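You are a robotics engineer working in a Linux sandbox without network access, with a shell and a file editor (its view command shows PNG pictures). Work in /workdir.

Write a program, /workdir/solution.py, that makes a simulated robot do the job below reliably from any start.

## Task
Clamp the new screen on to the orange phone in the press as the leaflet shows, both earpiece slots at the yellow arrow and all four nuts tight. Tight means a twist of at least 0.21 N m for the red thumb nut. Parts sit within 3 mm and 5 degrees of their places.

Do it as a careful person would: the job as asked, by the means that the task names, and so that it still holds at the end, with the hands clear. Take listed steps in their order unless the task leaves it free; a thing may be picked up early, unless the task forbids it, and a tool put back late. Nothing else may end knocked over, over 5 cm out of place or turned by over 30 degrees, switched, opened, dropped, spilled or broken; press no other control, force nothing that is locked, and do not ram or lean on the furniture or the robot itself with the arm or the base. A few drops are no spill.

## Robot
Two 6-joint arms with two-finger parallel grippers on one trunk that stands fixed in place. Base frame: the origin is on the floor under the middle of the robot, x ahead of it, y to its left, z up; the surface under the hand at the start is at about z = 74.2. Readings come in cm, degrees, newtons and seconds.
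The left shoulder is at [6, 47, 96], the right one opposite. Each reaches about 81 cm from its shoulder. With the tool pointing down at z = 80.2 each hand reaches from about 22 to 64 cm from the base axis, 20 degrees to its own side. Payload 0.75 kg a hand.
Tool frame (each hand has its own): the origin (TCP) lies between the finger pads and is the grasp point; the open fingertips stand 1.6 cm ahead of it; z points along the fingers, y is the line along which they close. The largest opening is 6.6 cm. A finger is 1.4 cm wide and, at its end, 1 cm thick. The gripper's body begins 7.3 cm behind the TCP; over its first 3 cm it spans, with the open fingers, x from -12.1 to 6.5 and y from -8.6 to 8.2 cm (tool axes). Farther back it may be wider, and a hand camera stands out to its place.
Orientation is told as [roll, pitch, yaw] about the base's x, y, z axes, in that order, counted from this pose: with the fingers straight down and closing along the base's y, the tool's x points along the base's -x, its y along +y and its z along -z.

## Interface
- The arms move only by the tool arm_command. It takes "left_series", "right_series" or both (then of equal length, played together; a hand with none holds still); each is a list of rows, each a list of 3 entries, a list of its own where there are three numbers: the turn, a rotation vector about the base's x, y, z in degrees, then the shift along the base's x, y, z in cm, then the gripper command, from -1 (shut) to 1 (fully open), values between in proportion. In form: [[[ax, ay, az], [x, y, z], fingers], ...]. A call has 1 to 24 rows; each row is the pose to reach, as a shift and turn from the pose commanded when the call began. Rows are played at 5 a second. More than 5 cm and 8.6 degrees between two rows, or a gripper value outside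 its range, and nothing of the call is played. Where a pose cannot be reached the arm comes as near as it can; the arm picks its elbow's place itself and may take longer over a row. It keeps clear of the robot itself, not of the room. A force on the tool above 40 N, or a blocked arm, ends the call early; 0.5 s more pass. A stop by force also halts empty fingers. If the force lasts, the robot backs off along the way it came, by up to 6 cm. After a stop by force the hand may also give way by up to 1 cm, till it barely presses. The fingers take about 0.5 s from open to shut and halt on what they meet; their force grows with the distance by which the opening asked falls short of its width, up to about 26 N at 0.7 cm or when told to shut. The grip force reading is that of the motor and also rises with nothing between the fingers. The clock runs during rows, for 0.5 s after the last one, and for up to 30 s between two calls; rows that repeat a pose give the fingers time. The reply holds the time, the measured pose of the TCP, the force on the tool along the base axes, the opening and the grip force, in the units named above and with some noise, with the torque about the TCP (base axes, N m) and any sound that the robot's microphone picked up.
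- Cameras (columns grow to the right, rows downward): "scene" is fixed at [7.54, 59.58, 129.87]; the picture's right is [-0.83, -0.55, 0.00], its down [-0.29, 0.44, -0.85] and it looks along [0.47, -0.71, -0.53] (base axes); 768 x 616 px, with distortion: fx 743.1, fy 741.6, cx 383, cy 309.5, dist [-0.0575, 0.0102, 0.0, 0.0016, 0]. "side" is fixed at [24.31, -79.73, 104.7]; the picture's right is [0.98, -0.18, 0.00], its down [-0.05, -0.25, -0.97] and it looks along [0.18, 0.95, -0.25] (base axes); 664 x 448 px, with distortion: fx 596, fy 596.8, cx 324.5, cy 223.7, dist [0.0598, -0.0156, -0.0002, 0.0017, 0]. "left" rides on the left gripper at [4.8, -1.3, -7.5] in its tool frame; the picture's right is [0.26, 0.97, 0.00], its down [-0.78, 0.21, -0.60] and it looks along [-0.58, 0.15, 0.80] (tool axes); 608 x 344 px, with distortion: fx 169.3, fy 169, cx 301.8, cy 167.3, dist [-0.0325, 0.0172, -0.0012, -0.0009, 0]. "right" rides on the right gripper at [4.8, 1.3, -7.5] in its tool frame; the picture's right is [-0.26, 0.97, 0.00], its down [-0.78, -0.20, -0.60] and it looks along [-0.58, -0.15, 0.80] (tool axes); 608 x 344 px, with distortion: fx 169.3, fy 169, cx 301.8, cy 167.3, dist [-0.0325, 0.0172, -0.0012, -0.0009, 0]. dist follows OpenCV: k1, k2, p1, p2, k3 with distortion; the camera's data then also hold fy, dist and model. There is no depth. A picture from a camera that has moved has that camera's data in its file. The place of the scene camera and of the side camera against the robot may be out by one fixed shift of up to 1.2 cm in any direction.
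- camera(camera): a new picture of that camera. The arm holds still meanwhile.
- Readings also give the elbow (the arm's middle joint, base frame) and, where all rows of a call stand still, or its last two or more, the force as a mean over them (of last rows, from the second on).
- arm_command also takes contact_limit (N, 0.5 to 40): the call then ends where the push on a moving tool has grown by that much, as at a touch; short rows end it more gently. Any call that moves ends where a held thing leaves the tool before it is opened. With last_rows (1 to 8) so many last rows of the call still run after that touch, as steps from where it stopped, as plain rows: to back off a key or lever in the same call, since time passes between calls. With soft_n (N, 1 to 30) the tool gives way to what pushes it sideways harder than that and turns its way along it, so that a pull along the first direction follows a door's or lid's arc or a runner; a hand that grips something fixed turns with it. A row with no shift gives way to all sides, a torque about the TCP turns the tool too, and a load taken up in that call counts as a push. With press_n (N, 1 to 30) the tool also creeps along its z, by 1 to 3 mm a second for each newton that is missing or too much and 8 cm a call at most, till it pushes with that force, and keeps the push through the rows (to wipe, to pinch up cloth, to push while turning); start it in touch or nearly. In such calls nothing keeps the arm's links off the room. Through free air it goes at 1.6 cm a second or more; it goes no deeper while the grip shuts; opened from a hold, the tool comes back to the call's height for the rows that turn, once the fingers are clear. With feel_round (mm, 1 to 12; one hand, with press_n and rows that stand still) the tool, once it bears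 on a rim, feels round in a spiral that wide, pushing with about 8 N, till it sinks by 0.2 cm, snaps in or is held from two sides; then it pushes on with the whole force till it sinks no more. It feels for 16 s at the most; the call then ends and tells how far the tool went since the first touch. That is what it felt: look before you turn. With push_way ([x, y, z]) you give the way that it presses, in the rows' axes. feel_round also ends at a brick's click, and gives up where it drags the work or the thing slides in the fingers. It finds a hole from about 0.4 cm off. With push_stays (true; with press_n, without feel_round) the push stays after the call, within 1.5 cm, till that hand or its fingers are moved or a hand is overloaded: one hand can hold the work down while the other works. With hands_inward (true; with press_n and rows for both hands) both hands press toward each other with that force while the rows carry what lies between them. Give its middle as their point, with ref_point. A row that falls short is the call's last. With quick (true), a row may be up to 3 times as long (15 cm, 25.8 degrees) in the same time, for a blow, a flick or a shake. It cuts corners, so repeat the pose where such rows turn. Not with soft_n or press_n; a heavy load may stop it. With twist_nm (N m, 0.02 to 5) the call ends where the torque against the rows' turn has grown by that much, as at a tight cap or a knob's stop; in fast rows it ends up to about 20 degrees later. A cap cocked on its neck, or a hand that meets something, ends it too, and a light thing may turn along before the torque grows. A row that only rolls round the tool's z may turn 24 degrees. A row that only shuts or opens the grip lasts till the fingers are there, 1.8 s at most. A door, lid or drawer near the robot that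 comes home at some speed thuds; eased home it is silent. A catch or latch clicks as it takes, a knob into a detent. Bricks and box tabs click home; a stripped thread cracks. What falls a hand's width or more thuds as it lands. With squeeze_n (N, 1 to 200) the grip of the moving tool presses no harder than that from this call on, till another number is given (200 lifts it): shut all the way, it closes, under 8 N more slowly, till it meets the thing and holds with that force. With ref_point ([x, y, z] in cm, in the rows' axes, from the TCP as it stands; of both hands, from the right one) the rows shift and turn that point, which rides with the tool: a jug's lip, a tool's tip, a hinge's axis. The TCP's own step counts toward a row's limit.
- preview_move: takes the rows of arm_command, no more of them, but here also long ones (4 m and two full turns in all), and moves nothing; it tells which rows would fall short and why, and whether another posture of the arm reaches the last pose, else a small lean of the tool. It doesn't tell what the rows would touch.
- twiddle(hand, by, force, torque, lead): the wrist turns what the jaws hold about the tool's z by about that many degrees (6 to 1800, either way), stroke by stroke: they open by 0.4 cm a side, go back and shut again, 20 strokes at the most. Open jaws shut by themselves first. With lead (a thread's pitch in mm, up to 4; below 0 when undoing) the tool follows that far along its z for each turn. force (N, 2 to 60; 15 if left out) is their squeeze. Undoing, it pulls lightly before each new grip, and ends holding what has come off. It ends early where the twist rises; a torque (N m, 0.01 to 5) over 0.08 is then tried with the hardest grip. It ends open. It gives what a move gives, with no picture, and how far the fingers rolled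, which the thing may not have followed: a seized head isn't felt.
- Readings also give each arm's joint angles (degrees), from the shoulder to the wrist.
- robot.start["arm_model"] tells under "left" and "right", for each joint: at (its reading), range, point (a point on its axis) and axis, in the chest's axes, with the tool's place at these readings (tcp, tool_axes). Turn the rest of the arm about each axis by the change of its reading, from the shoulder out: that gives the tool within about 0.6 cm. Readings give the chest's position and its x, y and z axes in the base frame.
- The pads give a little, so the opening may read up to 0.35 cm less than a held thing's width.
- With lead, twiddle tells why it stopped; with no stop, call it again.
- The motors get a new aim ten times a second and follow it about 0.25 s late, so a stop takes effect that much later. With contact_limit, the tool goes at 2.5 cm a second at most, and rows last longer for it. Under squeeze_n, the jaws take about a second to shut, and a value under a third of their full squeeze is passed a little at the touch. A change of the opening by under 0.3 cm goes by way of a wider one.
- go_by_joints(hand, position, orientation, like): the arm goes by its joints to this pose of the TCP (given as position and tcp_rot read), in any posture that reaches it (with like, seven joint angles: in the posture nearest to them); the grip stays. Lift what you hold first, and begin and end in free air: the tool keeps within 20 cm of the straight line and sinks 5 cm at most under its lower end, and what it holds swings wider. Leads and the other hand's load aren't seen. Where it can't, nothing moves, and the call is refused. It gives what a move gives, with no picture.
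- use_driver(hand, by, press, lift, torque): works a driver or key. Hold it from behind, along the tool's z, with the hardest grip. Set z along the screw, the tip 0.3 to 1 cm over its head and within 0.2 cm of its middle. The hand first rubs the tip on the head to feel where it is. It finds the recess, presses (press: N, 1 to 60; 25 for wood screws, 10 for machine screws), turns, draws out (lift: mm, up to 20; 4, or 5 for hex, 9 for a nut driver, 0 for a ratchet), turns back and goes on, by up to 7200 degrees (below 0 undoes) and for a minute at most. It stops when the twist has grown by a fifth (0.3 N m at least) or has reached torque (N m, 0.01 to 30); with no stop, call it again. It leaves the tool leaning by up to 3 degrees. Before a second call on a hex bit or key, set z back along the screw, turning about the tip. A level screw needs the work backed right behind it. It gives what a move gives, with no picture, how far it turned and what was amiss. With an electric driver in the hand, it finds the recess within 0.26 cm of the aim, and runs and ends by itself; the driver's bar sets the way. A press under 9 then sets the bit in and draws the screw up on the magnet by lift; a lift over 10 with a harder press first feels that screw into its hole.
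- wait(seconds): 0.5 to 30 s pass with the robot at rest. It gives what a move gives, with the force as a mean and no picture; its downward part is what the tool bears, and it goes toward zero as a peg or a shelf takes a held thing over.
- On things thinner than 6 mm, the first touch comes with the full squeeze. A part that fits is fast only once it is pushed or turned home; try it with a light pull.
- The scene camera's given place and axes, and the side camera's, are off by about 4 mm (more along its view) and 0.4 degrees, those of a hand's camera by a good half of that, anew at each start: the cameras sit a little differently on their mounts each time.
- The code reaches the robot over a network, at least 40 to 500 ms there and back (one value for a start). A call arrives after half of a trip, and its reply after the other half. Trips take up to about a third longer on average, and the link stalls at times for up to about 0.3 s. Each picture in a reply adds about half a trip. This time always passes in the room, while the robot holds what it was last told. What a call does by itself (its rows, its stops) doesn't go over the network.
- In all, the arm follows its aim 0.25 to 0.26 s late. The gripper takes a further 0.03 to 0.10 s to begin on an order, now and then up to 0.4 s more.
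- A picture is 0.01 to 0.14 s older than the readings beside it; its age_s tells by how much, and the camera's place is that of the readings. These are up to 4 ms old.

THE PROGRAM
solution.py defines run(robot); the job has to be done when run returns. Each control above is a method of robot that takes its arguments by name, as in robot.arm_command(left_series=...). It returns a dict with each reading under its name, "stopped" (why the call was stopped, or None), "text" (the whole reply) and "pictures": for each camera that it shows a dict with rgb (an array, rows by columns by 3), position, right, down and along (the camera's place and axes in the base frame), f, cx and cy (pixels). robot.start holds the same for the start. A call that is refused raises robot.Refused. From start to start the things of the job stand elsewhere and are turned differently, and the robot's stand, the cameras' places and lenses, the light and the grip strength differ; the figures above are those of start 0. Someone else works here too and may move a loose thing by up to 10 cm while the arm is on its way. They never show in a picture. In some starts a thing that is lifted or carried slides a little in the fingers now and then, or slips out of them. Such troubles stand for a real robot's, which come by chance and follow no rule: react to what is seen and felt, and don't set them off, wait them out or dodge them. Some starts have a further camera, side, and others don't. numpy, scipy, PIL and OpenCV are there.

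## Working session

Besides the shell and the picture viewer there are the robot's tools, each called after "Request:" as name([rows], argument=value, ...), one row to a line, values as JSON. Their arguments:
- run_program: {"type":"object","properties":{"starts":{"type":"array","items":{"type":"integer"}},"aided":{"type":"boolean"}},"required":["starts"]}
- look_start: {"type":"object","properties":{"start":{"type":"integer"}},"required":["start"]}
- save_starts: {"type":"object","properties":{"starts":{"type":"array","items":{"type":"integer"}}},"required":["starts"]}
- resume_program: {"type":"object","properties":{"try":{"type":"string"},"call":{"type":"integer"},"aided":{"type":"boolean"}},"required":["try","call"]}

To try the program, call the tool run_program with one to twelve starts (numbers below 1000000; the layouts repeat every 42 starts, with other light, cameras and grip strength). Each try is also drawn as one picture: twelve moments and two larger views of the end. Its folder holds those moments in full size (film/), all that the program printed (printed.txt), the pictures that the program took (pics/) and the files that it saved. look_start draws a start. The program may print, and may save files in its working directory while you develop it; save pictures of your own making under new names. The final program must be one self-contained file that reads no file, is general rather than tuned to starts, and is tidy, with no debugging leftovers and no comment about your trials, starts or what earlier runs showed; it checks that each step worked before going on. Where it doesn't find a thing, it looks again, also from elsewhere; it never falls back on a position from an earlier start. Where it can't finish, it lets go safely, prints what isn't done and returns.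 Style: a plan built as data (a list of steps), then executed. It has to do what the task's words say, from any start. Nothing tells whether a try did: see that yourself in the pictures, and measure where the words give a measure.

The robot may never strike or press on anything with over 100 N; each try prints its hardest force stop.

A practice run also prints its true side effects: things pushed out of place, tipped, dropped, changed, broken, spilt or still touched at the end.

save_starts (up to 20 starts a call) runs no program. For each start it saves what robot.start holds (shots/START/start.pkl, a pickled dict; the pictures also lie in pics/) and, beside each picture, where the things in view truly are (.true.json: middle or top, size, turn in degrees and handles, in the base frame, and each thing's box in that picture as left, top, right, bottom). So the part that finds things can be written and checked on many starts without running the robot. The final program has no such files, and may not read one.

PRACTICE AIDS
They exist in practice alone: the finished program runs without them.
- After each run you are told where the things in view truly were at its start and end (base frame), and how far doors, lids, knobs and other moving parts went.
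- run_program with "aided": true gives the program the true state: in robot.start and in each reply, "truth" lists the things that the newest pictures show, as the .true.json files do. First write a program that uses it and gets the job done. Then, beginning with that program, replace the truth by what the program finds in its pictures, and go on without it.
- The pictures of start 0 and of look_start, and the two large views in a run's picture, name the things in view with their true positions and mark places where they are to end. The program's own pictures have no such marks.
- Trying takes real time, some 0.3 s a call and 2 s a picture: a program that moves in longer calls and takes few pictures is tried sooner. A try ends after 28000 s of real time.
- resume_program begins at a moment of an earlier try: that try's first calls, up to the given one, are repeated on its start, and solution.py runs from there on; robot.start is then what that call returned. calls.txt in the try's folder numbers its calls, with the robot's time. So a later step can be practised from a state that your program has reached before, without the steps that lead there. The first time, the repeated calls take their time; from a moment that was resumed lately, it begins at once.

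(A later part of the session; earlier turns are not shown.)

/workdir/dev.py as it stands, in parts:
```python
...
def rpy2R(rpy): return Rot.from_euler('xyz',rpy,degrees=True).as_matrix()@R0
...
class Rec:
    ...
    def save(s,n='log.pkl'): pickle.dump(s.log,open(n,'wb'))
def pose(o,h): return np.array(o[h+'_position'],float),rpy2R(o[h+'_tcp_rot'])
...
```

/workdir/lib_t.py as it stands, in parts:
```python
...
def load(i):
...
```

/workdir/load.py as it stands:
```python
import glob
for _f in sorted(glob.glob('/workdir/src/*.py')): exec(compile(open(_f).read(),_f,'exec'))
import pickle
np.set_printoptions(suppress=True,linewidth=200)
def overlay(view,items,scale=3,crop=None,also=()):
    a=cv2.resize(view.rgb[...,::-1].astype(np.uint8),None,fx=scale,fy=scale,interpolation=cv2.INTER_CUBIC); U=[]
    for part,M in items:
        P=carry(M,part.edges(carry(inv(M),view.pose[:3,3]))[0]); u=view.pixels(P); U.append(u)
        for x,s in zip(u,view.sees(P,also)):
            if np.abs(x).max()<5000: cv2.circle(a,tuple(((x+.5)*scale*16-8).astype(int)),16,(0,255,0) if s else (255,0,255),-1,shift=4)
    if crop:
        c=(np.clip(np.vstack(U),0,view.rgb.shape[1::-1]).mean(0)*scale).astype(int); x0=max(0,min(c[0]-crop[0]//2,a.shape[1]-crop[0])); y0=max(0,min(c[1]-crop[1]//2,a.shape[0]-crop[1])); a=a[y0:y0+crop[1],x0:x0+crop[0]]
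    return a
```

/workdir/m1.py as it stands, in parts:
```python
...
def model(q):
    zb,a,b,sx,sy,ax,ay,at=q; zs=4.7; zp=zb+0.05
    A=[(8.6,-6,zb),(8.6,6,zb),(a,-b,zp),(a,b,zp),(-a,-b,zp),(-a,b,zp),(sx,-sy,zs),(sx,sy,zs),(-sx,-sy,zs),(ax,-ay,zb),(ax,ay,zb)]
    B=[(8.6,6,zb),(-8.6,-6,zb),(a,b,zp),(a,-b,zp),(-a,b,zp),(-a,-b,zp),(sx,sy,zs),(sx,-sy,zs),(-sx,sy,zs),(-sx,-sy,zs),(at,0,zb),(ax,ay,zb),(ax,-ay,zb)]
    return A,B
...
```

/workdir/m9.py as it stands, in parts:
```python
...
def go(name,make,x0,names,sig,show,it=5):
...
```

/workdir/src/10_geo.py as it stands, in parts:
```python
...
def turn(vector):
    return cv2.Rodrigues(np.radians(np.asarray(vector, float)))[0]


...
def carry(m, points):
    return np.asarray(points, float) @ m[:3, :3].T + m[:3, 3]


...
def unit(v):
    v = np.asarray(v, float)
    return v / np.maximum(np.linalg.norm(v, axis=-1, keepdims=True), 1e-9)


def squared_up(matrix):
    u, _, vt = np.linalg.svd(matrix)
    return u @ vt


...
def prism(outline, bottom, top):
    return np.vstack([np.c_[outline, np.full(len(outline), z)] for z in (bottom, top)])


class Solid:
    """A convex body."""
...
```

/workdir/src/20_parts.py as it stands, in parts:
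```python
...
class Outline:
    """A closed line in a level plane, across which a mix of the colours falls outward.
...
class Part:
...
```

View /workdir/v/a.png

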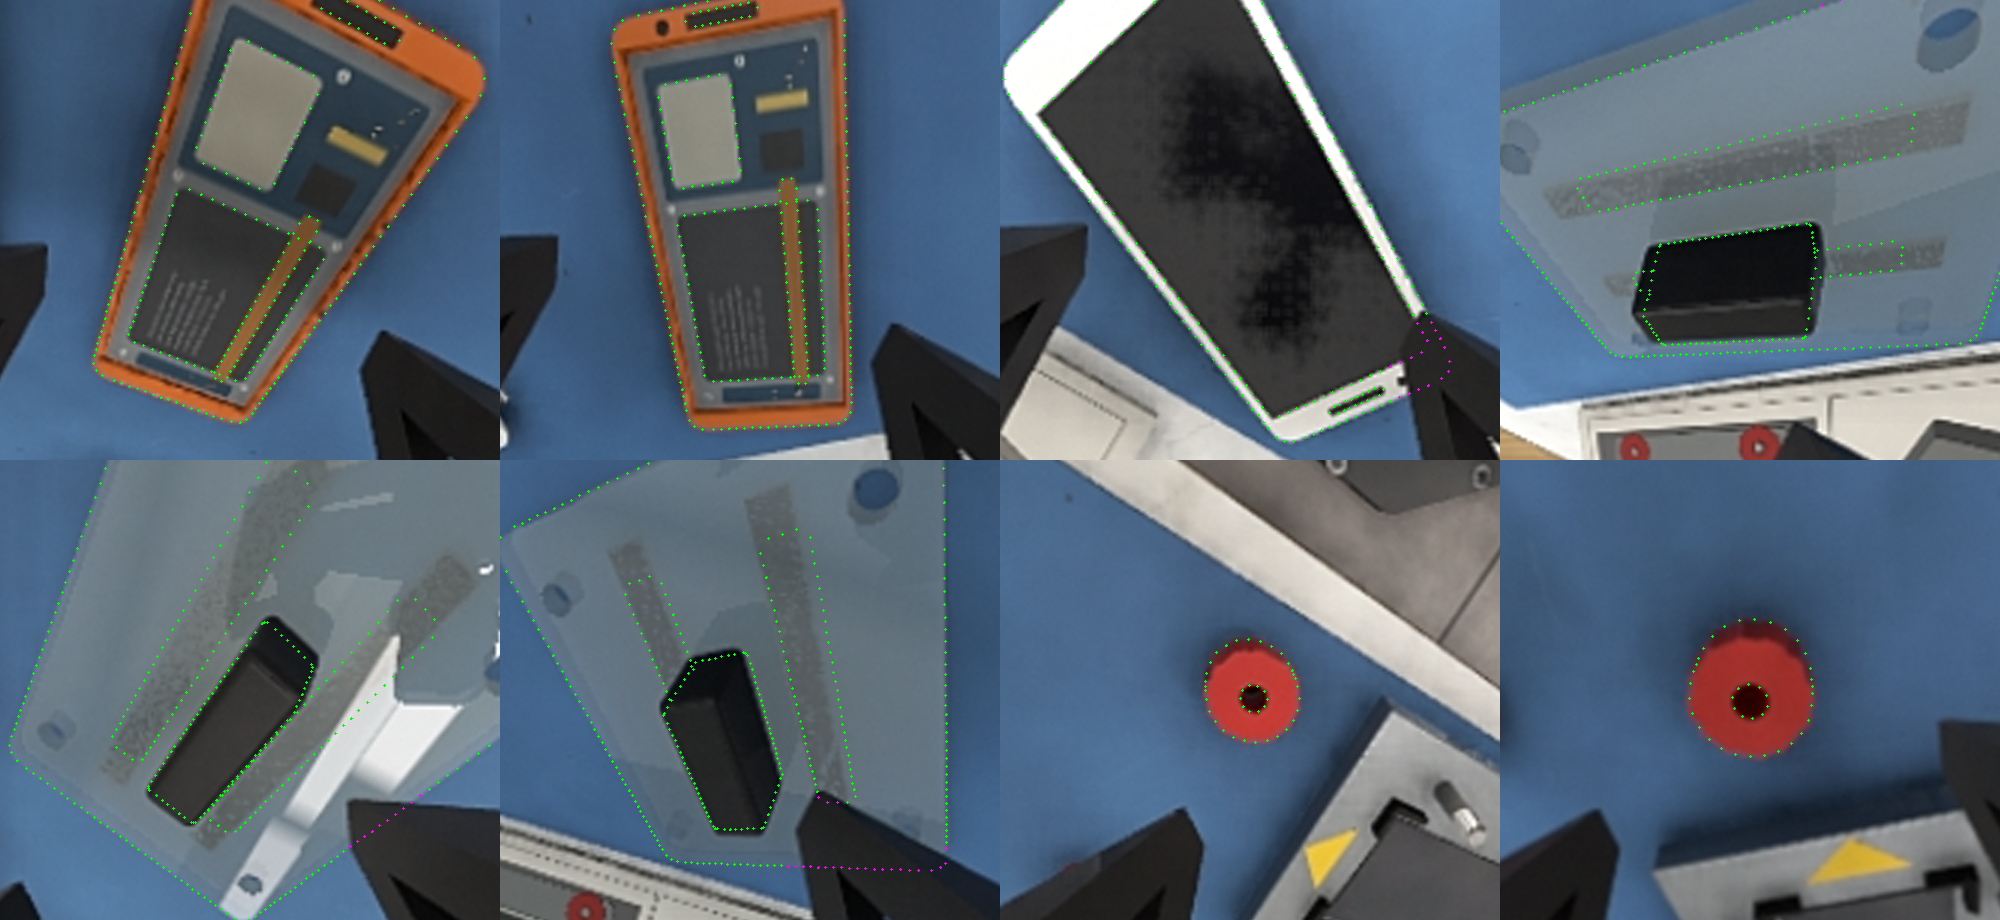

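```bash
cd /workdir; cat > m9b.py <<'E'
exec(open('m9.py').read().split('ims=[]')[0])
def plate(x):
    zb,zt,a,b,hb,ht,s0,s1,s2,sz,L,W=x
    return Part('',[Outline(box(-L,L,-W,W,.5),zt,REDDER,bottom=zb),Outline(box(-a,a,-b,b,.15),ht,-BRIGHT,bottom=hb,spacing=.21)]+[Outline(box(-s0,s0,*sorted((k*s1,k*s2))),sz,WARMER) for k in(1,-1)],[],180,screens=[Solid(prism(box(-2.3,2.3,-.7,.7),1.2,3.4))])
ims=go('clear press plate',plate,[.5,1.0,2.48,.87,1.05,3.6,5.3,1.6,2.5,.3,7,5.6],'zb zt a b hb ht s0 s1 s2 sz L W',[.3]*5+[.003,.5,.5,.5,.3,.003,.3],[0,6,13],8)
E
python3 m9b.py
cat > src/40_arm.py <<'E'
# -------------------------------------------------------------------- arms

SLACK = np.array([0.2, 0.88, 0.28, 0.25, 0.28, 0.3])  # half the dead band of each joint
SAG = np.array([0.0, -1.3, -0.35, 0.0, 0.0, 0.0])     # command less reading in the middle of it


class Linkage:
    """Kinematics of one arm: waist, shoulder, elbow and a three-joint wrist."""

    def __init__(self, model, chest):
        live = [i for i, (low, high) in enumerate(model['range']) if high > low]
        self.live = live
        self.limits = np.array(model['range'])[live]
        self.points = np.array(model['point'])[live] + chest
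        self.axes = unit(np.array(model['axis'])[live])
        self.home = pose(squared_up(np.array(model['tool_axes']).T), model['tcp'] + chest)
        frames = self.frames(-np.array(model['at'])[live])
        self.points = np.array([carry(f, p) for f, p in zip(frames, self.points)])
        self.axes = np.array([f[:3, :3] @ a for f, a in zip(frames, self.axes)])
        self.home = frames[-1] @ self.home
        self.shoulder, elbow, wrist = self.points[[1, 2, 4]]
        self.ahead = unit(np.cross(self.axes[1], UP))
        self.upper, self.fore = np.linalg.norm(elbow - self.shoulder), np.linalg.norm(wrist - elbow)
        self.rest = [np.arctan2(v[2], v @ self.ahead) for v in (elbow - self.shoulder, wrist - elbow)]
        self.length = np.linalg.norm(self.home[:3, 3] - wrist)

    def frames(self, q):
        m, frames = np.eye(4), []
        for axis, point, angle in zip(self.axes, self.points, q):
            rot = turn(axis * angle)
            m = m @ pose(rot, point - rot @ point)
            frames.append(m)
        return frames

    def forward(self, q):
        return self.frames(q)[-1] @ self.home

    def jacobian(self, q):
        """Nudge of the tool (cm, degrees) for each degree of each joint."""
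        frames = self.frames(q)
        tip = carry(frames[-1], self.home[:3, 3])
        axes = np.array([f[:3, :3] @ a for f, a in zip(frames, self.axes)])
        points = np.array([carry(f, p) for f, p in zip(frames, self.points)])
        return np.vstack([np.radians(np.cross(axes, tip - points)).T, axes.T])

    def inverse(self, tools):
        """Joint angles (elbow up) for a stack of tool poses, and the reach to spare (cm)."""
        wrist = tools[:, :3, 3] - self.length * tools[:, :3, 2] - self.shoulder
        out, height = np.hypot(wrist[:, 0], wrist[:, 1]), wrist[:, 2]
        heading = np.arctan2(wrist[:, 1], wrist[:, 0])
        span = np.clip(np.hypot(out, height), 10, self.upper + self.fore - 1e-3)
        slant = np.arctan2(height, out)
        upper = slant + np.arccos((span ** 2 + self.upper ** 2 - self.fore ** 2) / (2 * span * self.upper))
        fore = slant - np.arccos((span ** 2 + self.fore ** 2 - self.upper ** 2) / (2 * span * self.fore))
        waist = heading - np.arctan2(self.ahead[1], self.ahead[0])
        pitch = self.rest[1] - fore
        arm = Rotation.from_rotvec(waist[:, None] * UP) * Rotation.from_rotvec(pitch[:, None] * self.axes[1])
        frame = squared_up(np.c_[self.axes[3], self.axes[4], np.cross(self.axes[3], self.axes[4])])
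        m = frame.T @ arm.inv().as_matrix() @ tools[:, :3, :3] @ self.home[:3, :3].T @ frame
        q = np.degrees(np.c_[waist * self.axes[0, 2], self.rest[0] - upper, pitch - self.rest[0] + upper,
                             np.arctan2(m[:, 1, 0], -m[:, 2, 0]), np.arccos(np.clip(m[:, 0, 0], -1, 1)),
                             np.arctan2(m[:, 0, 1], m[:, 0, 2]) * np.sign(self.axes[5] @ self.axes[3])])
        return q, self.reach(height) - out

    def reach(self, height):
        """How far out the wrist can be held at this height above the shoulder."""
        lowest = self.rest[0] - np.radians(self.limits[1, 1])
        drop = np.minimum(self.upper * np.sin(lowest) - height, self.fore)
        at_stop = self.upper * np.cos(lowest) + np.sqrt(self.fore ** 2 - np.maximum(drop, 0) ** 2)
        return np.minimum(at_stop, np.sqrt(np.maximum((self.upper + self.fore - 0.35) ** 2 - height ** 2, 0)))

    def joints(self, tool):
        """Joint angles for one tool pose, made exact for the model's slightly skew axes."""
        q = self.inverse(tool[None])[0][0]
        for _ in range(2):
            slope = self.jacobian(q)
            q = q + np.clip(np.linalg.solve(slope.T @ slope + 1e-4 * np.eye(6),
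                                            slope.T @ gap(self.forward(q), tool)), -2, 2)
        return q

E
cat > solution.py <<'E'
import sys,os
sys.path.insert(0,'/workdir')
from load import *
from dev import Rec,rpy2R
def run(robot):
    r=Rec(robot)
    try: main(r)
    finally: r.save()
class A:
    def __init__(s,r,h):
        s.r=r;s.h=h;s.K=Linkage(r.start['arm_model'][h],np.array([0,0,96.])); s.sl=np.zeros(6); s.read(r.start)
    def read(s,o): s.T=pose(rpy2R(o[s.h+'_tcp_rot']),o[s.h+'_position']); s.q=s.K.joints(s.T)
    def cmd(s,ds,hold=2):
        qc=s.q+SAG+s.sl; C=s.K.forward(qc); rows=[]
        for d in ds:
            g=gap(C,s.K.forward(qc+d)); rows.append([list(g[3:]),list(g[:3]),1])
        o=s.r.arm_command(**{s.h+'_series':rows+[rows[-1]]*hold}); s.read(o); s.sl=np.clip(qc+ds[-1]-SAG-s.q,-SLACK*2,SLACK*2)
    def far(s,q):
        d=q-s.q; d=d+np.sign(d)*SLACK-s.sl; n=int(np.abs(d).max()/3)+1
        while n>20: s.cmd([d*(i+1)/n for i in range(20)],0); d=d*(n-20)/n; n-=20
        s.cmd([d*(i+1)/n for i in range(n)]); s.sl=np.clip(s.sl,-SLACK,SLACK)
def main(r):
    rng=np.random.default_rng(1); out={}
    for h,sg,rad,tilt in(('right',-1,57,0),('left',1,60,25)):
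        a=A(r,h); u=unit([36,-sg*40,0]); t=np.cross(UP,u); az=np.degrees(np.arctan2(u[1],u[0]))
        C=pose(turn(-t*tilt)@rpy2R([0,0,az+30]),a.K.shoulder*[1,1,0]+u*rad+[0,0,86]); q0=a.K.joints(C); a.far(q0); J=a.K.jacobian(q0)
        # A: plain slack compensation
        E=[]
        for k in range(8):
            q=q0+rng.normal(0,.4,6); e=[]
            for it in range(6):
                d=q-a.q; mv=np.abs(d)>.07; a.cmd([np.where(mv,d+np.sign(d)*SLACK-a.sl,0)]); e.append(a.q-q)
            E.append(e)
        out[h,'A']=np.array(E)
        # B: repeated run-up from a fixed side
        for name,back,nrow in(('B',1.2,1),('C',1.5,3)):
            E=[]; dirn=np.array([1,1,1,1,-1,1.])
            for k in range(6):
                q=q0+rng.normal(0,.4,6); e=[]
                for it in range(5):
                    d=q-a.q+(dirn*SLACK-a.sl if it==0 else 0); b=-dirn*(back+2*SLACK)
                    a.cmd([d+b]*3+[d+b*(1-(i+1)/nrow) for i in range(nrow)]); a.sl=dirn*SLACK; e.append(a.q-q)
                E.append(e)
            out[h,name]=np.array(E)
        # D: decaying dither
        E=[]
        for k in range(6):
            q=q0+rng.normal(0,.4,6); e=[]
            for it in range(4):
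                d=q-a.q-(a.sl if it==0 else 0)
                a.cmd([d+SLACK*m*np.array([3,1.5,3,4,3,3]) for m in(1,1,-1,-1,.8,.8,-.65,-.65,.5,.5,-.4,-.4,.3,-.3,.2,0)]); a.sl*=0; e.append(a.q-q)
            E.append(e)
        out[h,'D']=np.array(E); out[h,'J']=J
        if h=='right': a.far(a.K.joints(pose(rpy2R([0,0,0]),[32,-25,98])))
    pickle.dump(out,open('out.pkl','wb'))
E
python3 - <<'E'
from load import *
s=pickle.load(open('shots/0/start.pkl','rb'))
from dev import rpy2R
for h in('left','right'):
    K=Linkage(s['arm_model'][h],np.array([0,0,96.])); T=pose(rpy2R(s[h+'_tcp_rot']),s[h+'_position']); print(K.inverse(T[None]),K.joints(T).round(2),K.upper,K.fore,K.length,np.degrees(K.rest),K.axes.round(3).tolist())
    q=np.array([40,50,50,20,40,-150.]); print(K.inverse(K.forward(q)[None]),K.joints(K.forward(q)))
E
```

```text
clear press plate 20
{'zb': 0.517, 'zt': 1.182, 'a': 2.504, 'b': 0.856, 'hb': 1.372, 'ht': 3.6, 's0': 5.3, 's1': 1.233, 's2': 2.955, 'sz': 0.015, 'L': 7.0, 'W': 5.593}
  sd [0.035 0.013 0.006 0.003 0.014 0.003 0.5   0.058 0.045 0.057 0.003 0.005]
  per outline (n, mean, mad, strength, inl) [(2582, -0.01, 0.09, 24.28, 0.96), (1559, 0.03, 0.14, 76.25, 0.81), (1164, -1.06, 1.31, 1.55, 0.1), (1357, -1.32, 1.59, 1.47, 0.03)]
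(array([[ 61.7047234 ,  24.00847484,  56.66397103,  -0.04097076, 100.33816326,  61.34600092]]), array([5.07465603])) [ 61.7   24.01  56.66  -0.04 100.33  61.34] 30.589481852427653 30.000993316820363 19.972818910248844 [78.77791739 90.00140136] [[0.0, 0.0, -1.0], [-0.0, 1.0, -0.0], [-0.0, 1.0, 0.0], [0.0, -0.0, -1.0], [-0.0, 1.0, 0.0], [0.0, 0.0, -1.0]]
(array([[  40.0001464 ,   49.98919727,   50.02491938,   20.02344001,   39.98811236, -150.02168074]]), array([3.13153564])) [  39.99999998   49.9999995    50.00000105   20.00000028   39.99999943 -150.00000035]
(array([[41.05836333,  9.57766151, 89.61307964,  0.03819572, 81.7624245 , 40.809141  ]]), array([14.85520617])) [41.06  9.59 89.59  0.04 81.77 40.81] 30.58468571033549 30.002509894998273 19.97264685258952 [78.7728836  90.00322762] [[0.0, 0.0, 1.0], [-0.0, 1.0, -0.0], [-0.0, 1.0, -0.0], [0.0, -0.0, 1.0], [0.0, 1.0, 0.0], [0.0, -0.0, 1.0]]
(array([[  40.00503006,   49.99517496,   50.0089259 ,   19.99404121,   39.99648534, -149.99184825]]), array([3.12727539])) [  40.           49.9999999    50.0000002    20.00000004   39.99999989 -150.00000005]
```

Request:
run_program(starts=[13])

```text
start 13: the program crashed; ended at 79 s after 52 calls; force stops 0; side effects: none; picture: runs/009_start13/film.png
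truly, at the start (base frame, cm): screen press middle [42.3, 0.9, 76.5], turned -91.0 degrees; orange phone middle [41.3, 23.4, 74.6], turned -122.0 degrees; new phone screen middle [58.4, 21.0, 75.6], turned 98.0 degrees; clear press plate middle [57.0, 0.5, 76.0], turned -85.0 degrees; red thumb nut middle [37.9, -12.8, 75.0], turned 107.0 degrees; red thumb nut middle [35.0, -23.9, 75.0], turned -52.0 degrees; red thumb nut middle [55.0, -18.7, 75.0], turned -122.0 degrees; red thumb nut middle [50.4, -24.9, 75.0], turned -14.0 degrees; screen rest middle [58.4, 21.0, 74.8], turned -82.0 degrees; new port board middle [39.0, 47.0, 75.6], turned 0.0 degrees; yellow cloth middle [33.2, -49.7, 75.8]; board rest middle [39.0, 47.0, 74.8], turned -90.0 degrees
truly, at the end (base frame, cm): screen press middle [42.3, 0.9, 76.5], turned -91.0 degrees; orange phone middle [41.3, 23.4, 74.6], turned -122.0 degrees; new phone screen middle [58.4, 21.0, 75.6], turned 98.0 degrees; clear press plate middle [57.0, 0.5, 76.0], turned -85.0 degrees; red thumb nut middle [37.9, -12.8, 75.0], turned 107.0 degrees; red thumb nut middle [35.0, -23.9, 75.0], turned -52.0 degrees; red thumb nut middle [55.0, -18.7, 75.0], turned -122.0 degrees; red thumb nut middle [50.4, -24.9, 75.0], turned -14.0 degrees; screen rest middle [58.4, 21.0, 74.8], turned -82.0 degrees; press leaflet middle [74.9, 4.0, 87.3], turned -90.0 degrees; new port board middle [39.0, 47.0, 75.6], turned 0.0 degrees; board rest middle [39.0, 47.0, 74.8], turned -90.0 degrees
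Traceback (most recent call last):
  File "solution.py", line 7, in run
    try: main(r)
         ~~~~^^^
  File "solution.py", line 42, in main
    a.cmd([d+b]*3+[d+b*(1-(i+1)/nrow) for i in range(nrow)]); a.sl=dirn*SLACK; e.append(a.q-q)
    ~~~~~^^^^^^^^^^^^^^^^^^^^^^^^^^^^^^^^^^^^^^^^^^^^^^^^^^^
  File "solution.py", line 17, in cmd
    o=s.r.arm_command(**{s.h+'_series':rows+[rows[-1]]*hold}); s.read(o); s.sl=np.clip(qc+ds[-1]-SAG-s.q,-SLACK*2,SLACK*2)
  File "/workdir/dev.py", line 15, in g
    o=f(**k); s.log.append((n,k,o))
Refused: row 1 steps farther than a row can; nothing moved
```

```bash
cd /workdir; ls; ls runs; wc -l src/*.py *.py; cat solution.py
```

```text
__pycache__
cal8.pkl
dev.py
kin0.py
lib_t.py
load.py
m1.py
m2.py
m3.py
m4.py
m5.py
m6.py
m7.py
m8.py
m9.py
m9b.py
mont.py
pics
refine.py
runs
shots
solution.py
src
start0
t_edge.py
v
vis0.py
004_start21
005_start0
006_start13
006_start2
007_start2
008_start2
008_start23
009_start13
  120 src/10_geo.py
   92 src/20_parts.py
  169 src/30_vision.py
   80 src/40_arm.py
   36 dev.py
   24 kin0.py
    9 lib_t.py
   13 load.py
   24 m1.py
   13 m2.py
   17 m3.py
   13 m4.py
   34 m5.py
   12 m6.py
   13 m7.py
   31 m8.py
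   29 m9.py
    5 m9b.py
   13 mont.py
   26 refine.py
   55 solution.py
   42 t_edge.py
   32 vis0.py
  902 total
import sys,os
sys.path.insert(0,'/workdir')
from load import *
from dev import Rec,rpy2R
def run(robot):
    r=Rec(robot)
    try: main(r)
    finally: r.save()
class A:
    def __init__(s,r,h):
        s.r=r;s.h=h;s.K=Linkage(r.start['arm_model'][h],np.array([0,0,96.])); s.sl=np.zeros(6); s.read(r.start)
    def read(s,o): s.T=pose(rpy2R(o[s.h+'_tcp_rot']),o[s.h+'_position']); s.q=s.K.joints(s.T)
    def cmd(s,ds,hold=2):
        qc=s.q+SAG+s.sl; C=s.K.forward(qc); rows=[]
        for d in ds:
            g=gap(C,s.K.forward(qc+d)); rows.append([list(g[3:]),list(g[:3]),1])
        o=s.r.arm_command(**{s.h+'_series':rows+[rows[-1]]*hold}); s.read(o); s.sl=np.clip(qc+ds[-1]-SAG-s.q,-SLACK*2,SLACK*2)
    def far(s,q):
        d=q-s.q; d=d+np.sign(d)*SLACK-s.sl; n=int(np.abs(d).max()/3)+1
        while n>20: s.cmd([d*(i+1)/n for i in range(20)],0); d=d*(n-20)/n; n-=20
        s.cmd([d*(i+1)/n for i in range(n)]); s.sl=np.clip(s.sl,-SLACK,SLACK)
def main(r):
    rng=np.random.default_rng(1); out={}
    for h,sg,rad,tilt in(('right',-1,57,0),('left',1,60,25)):
        a=A(r,h); u=unit([36,-sg*40,0]); t=np.cross(UP,u); az=np.degrees(np.arctan2(u[1],u[0]))
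        C=pose(turn(-t*tilt)@rpy2R([0,0,az+30]),a.K.shoulder*[1,1,0]+u*rad+[0,0,86]); q0=a.K.joints(C); a.far(q0); J=a.K.jacobian(q0)
        # A: plain slack compensation
        E=[]
        for k in range(8):
            q=q0+rng.normal(0,.4,6); e=[]
            for it in range(6):
                d=q-a.q; mv=np.abs(d)>.07; a.cmd([np.where(mv,d+np.sign(d)*SLACK-a.sl,0)]); e.append(a.q-q)
            E.append(e)
        out[h,'A']=np.array(E)
        # B: repeated run-up from a fixed side
        for name,back,nrow in(('B',1.2,1),('C',1.5,3)):
            E=[]; dirn=np.array([1,1,1,1,-1,1.])
            for k in range(6):
                q=q0+rng.normal(0,.4,6); e=[]
                for it in range(5):
                    d=q-a.q+(dirn*SLACK-a.sl if it==0 else 0); b=-dirn*(back+2*SLACK)
                    a.cmd([d+b]*3+[d+b*(1-(i+1)/nrow) for i in range(nrow)]); a.sl=dirn*SLACK; e.append(a.q-q)
                E.append(e)
            out[h,name]=np.array(E)
        # D: decaying dither
        E=[]
        for k in range(6):
            q=q0+rng.normal(0,.4,6); e=[]
            for it in range(4):
                d=q-a.q-(a.sl if it==0 else 0)
                a.cmd([d+SLACK*m*np.array([3,1.5,3,4,3,3]) for m in(1,1,-1,-1,.8,.8,-.65,-.65,.5,.5,-.4,-.4,.3,-.3,.2,0)]); a.sl*=0; e.append(a.q-q)
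            E.append(e)
        out[h,'D']=np.array(E); out[h,'J']=J
        if h=='right': a.far(a.K.joints(pose(rpy2R([0,0,0]),[32,-25,98])))
    pickle.dump(out,open('out.pkl','wb'))
```

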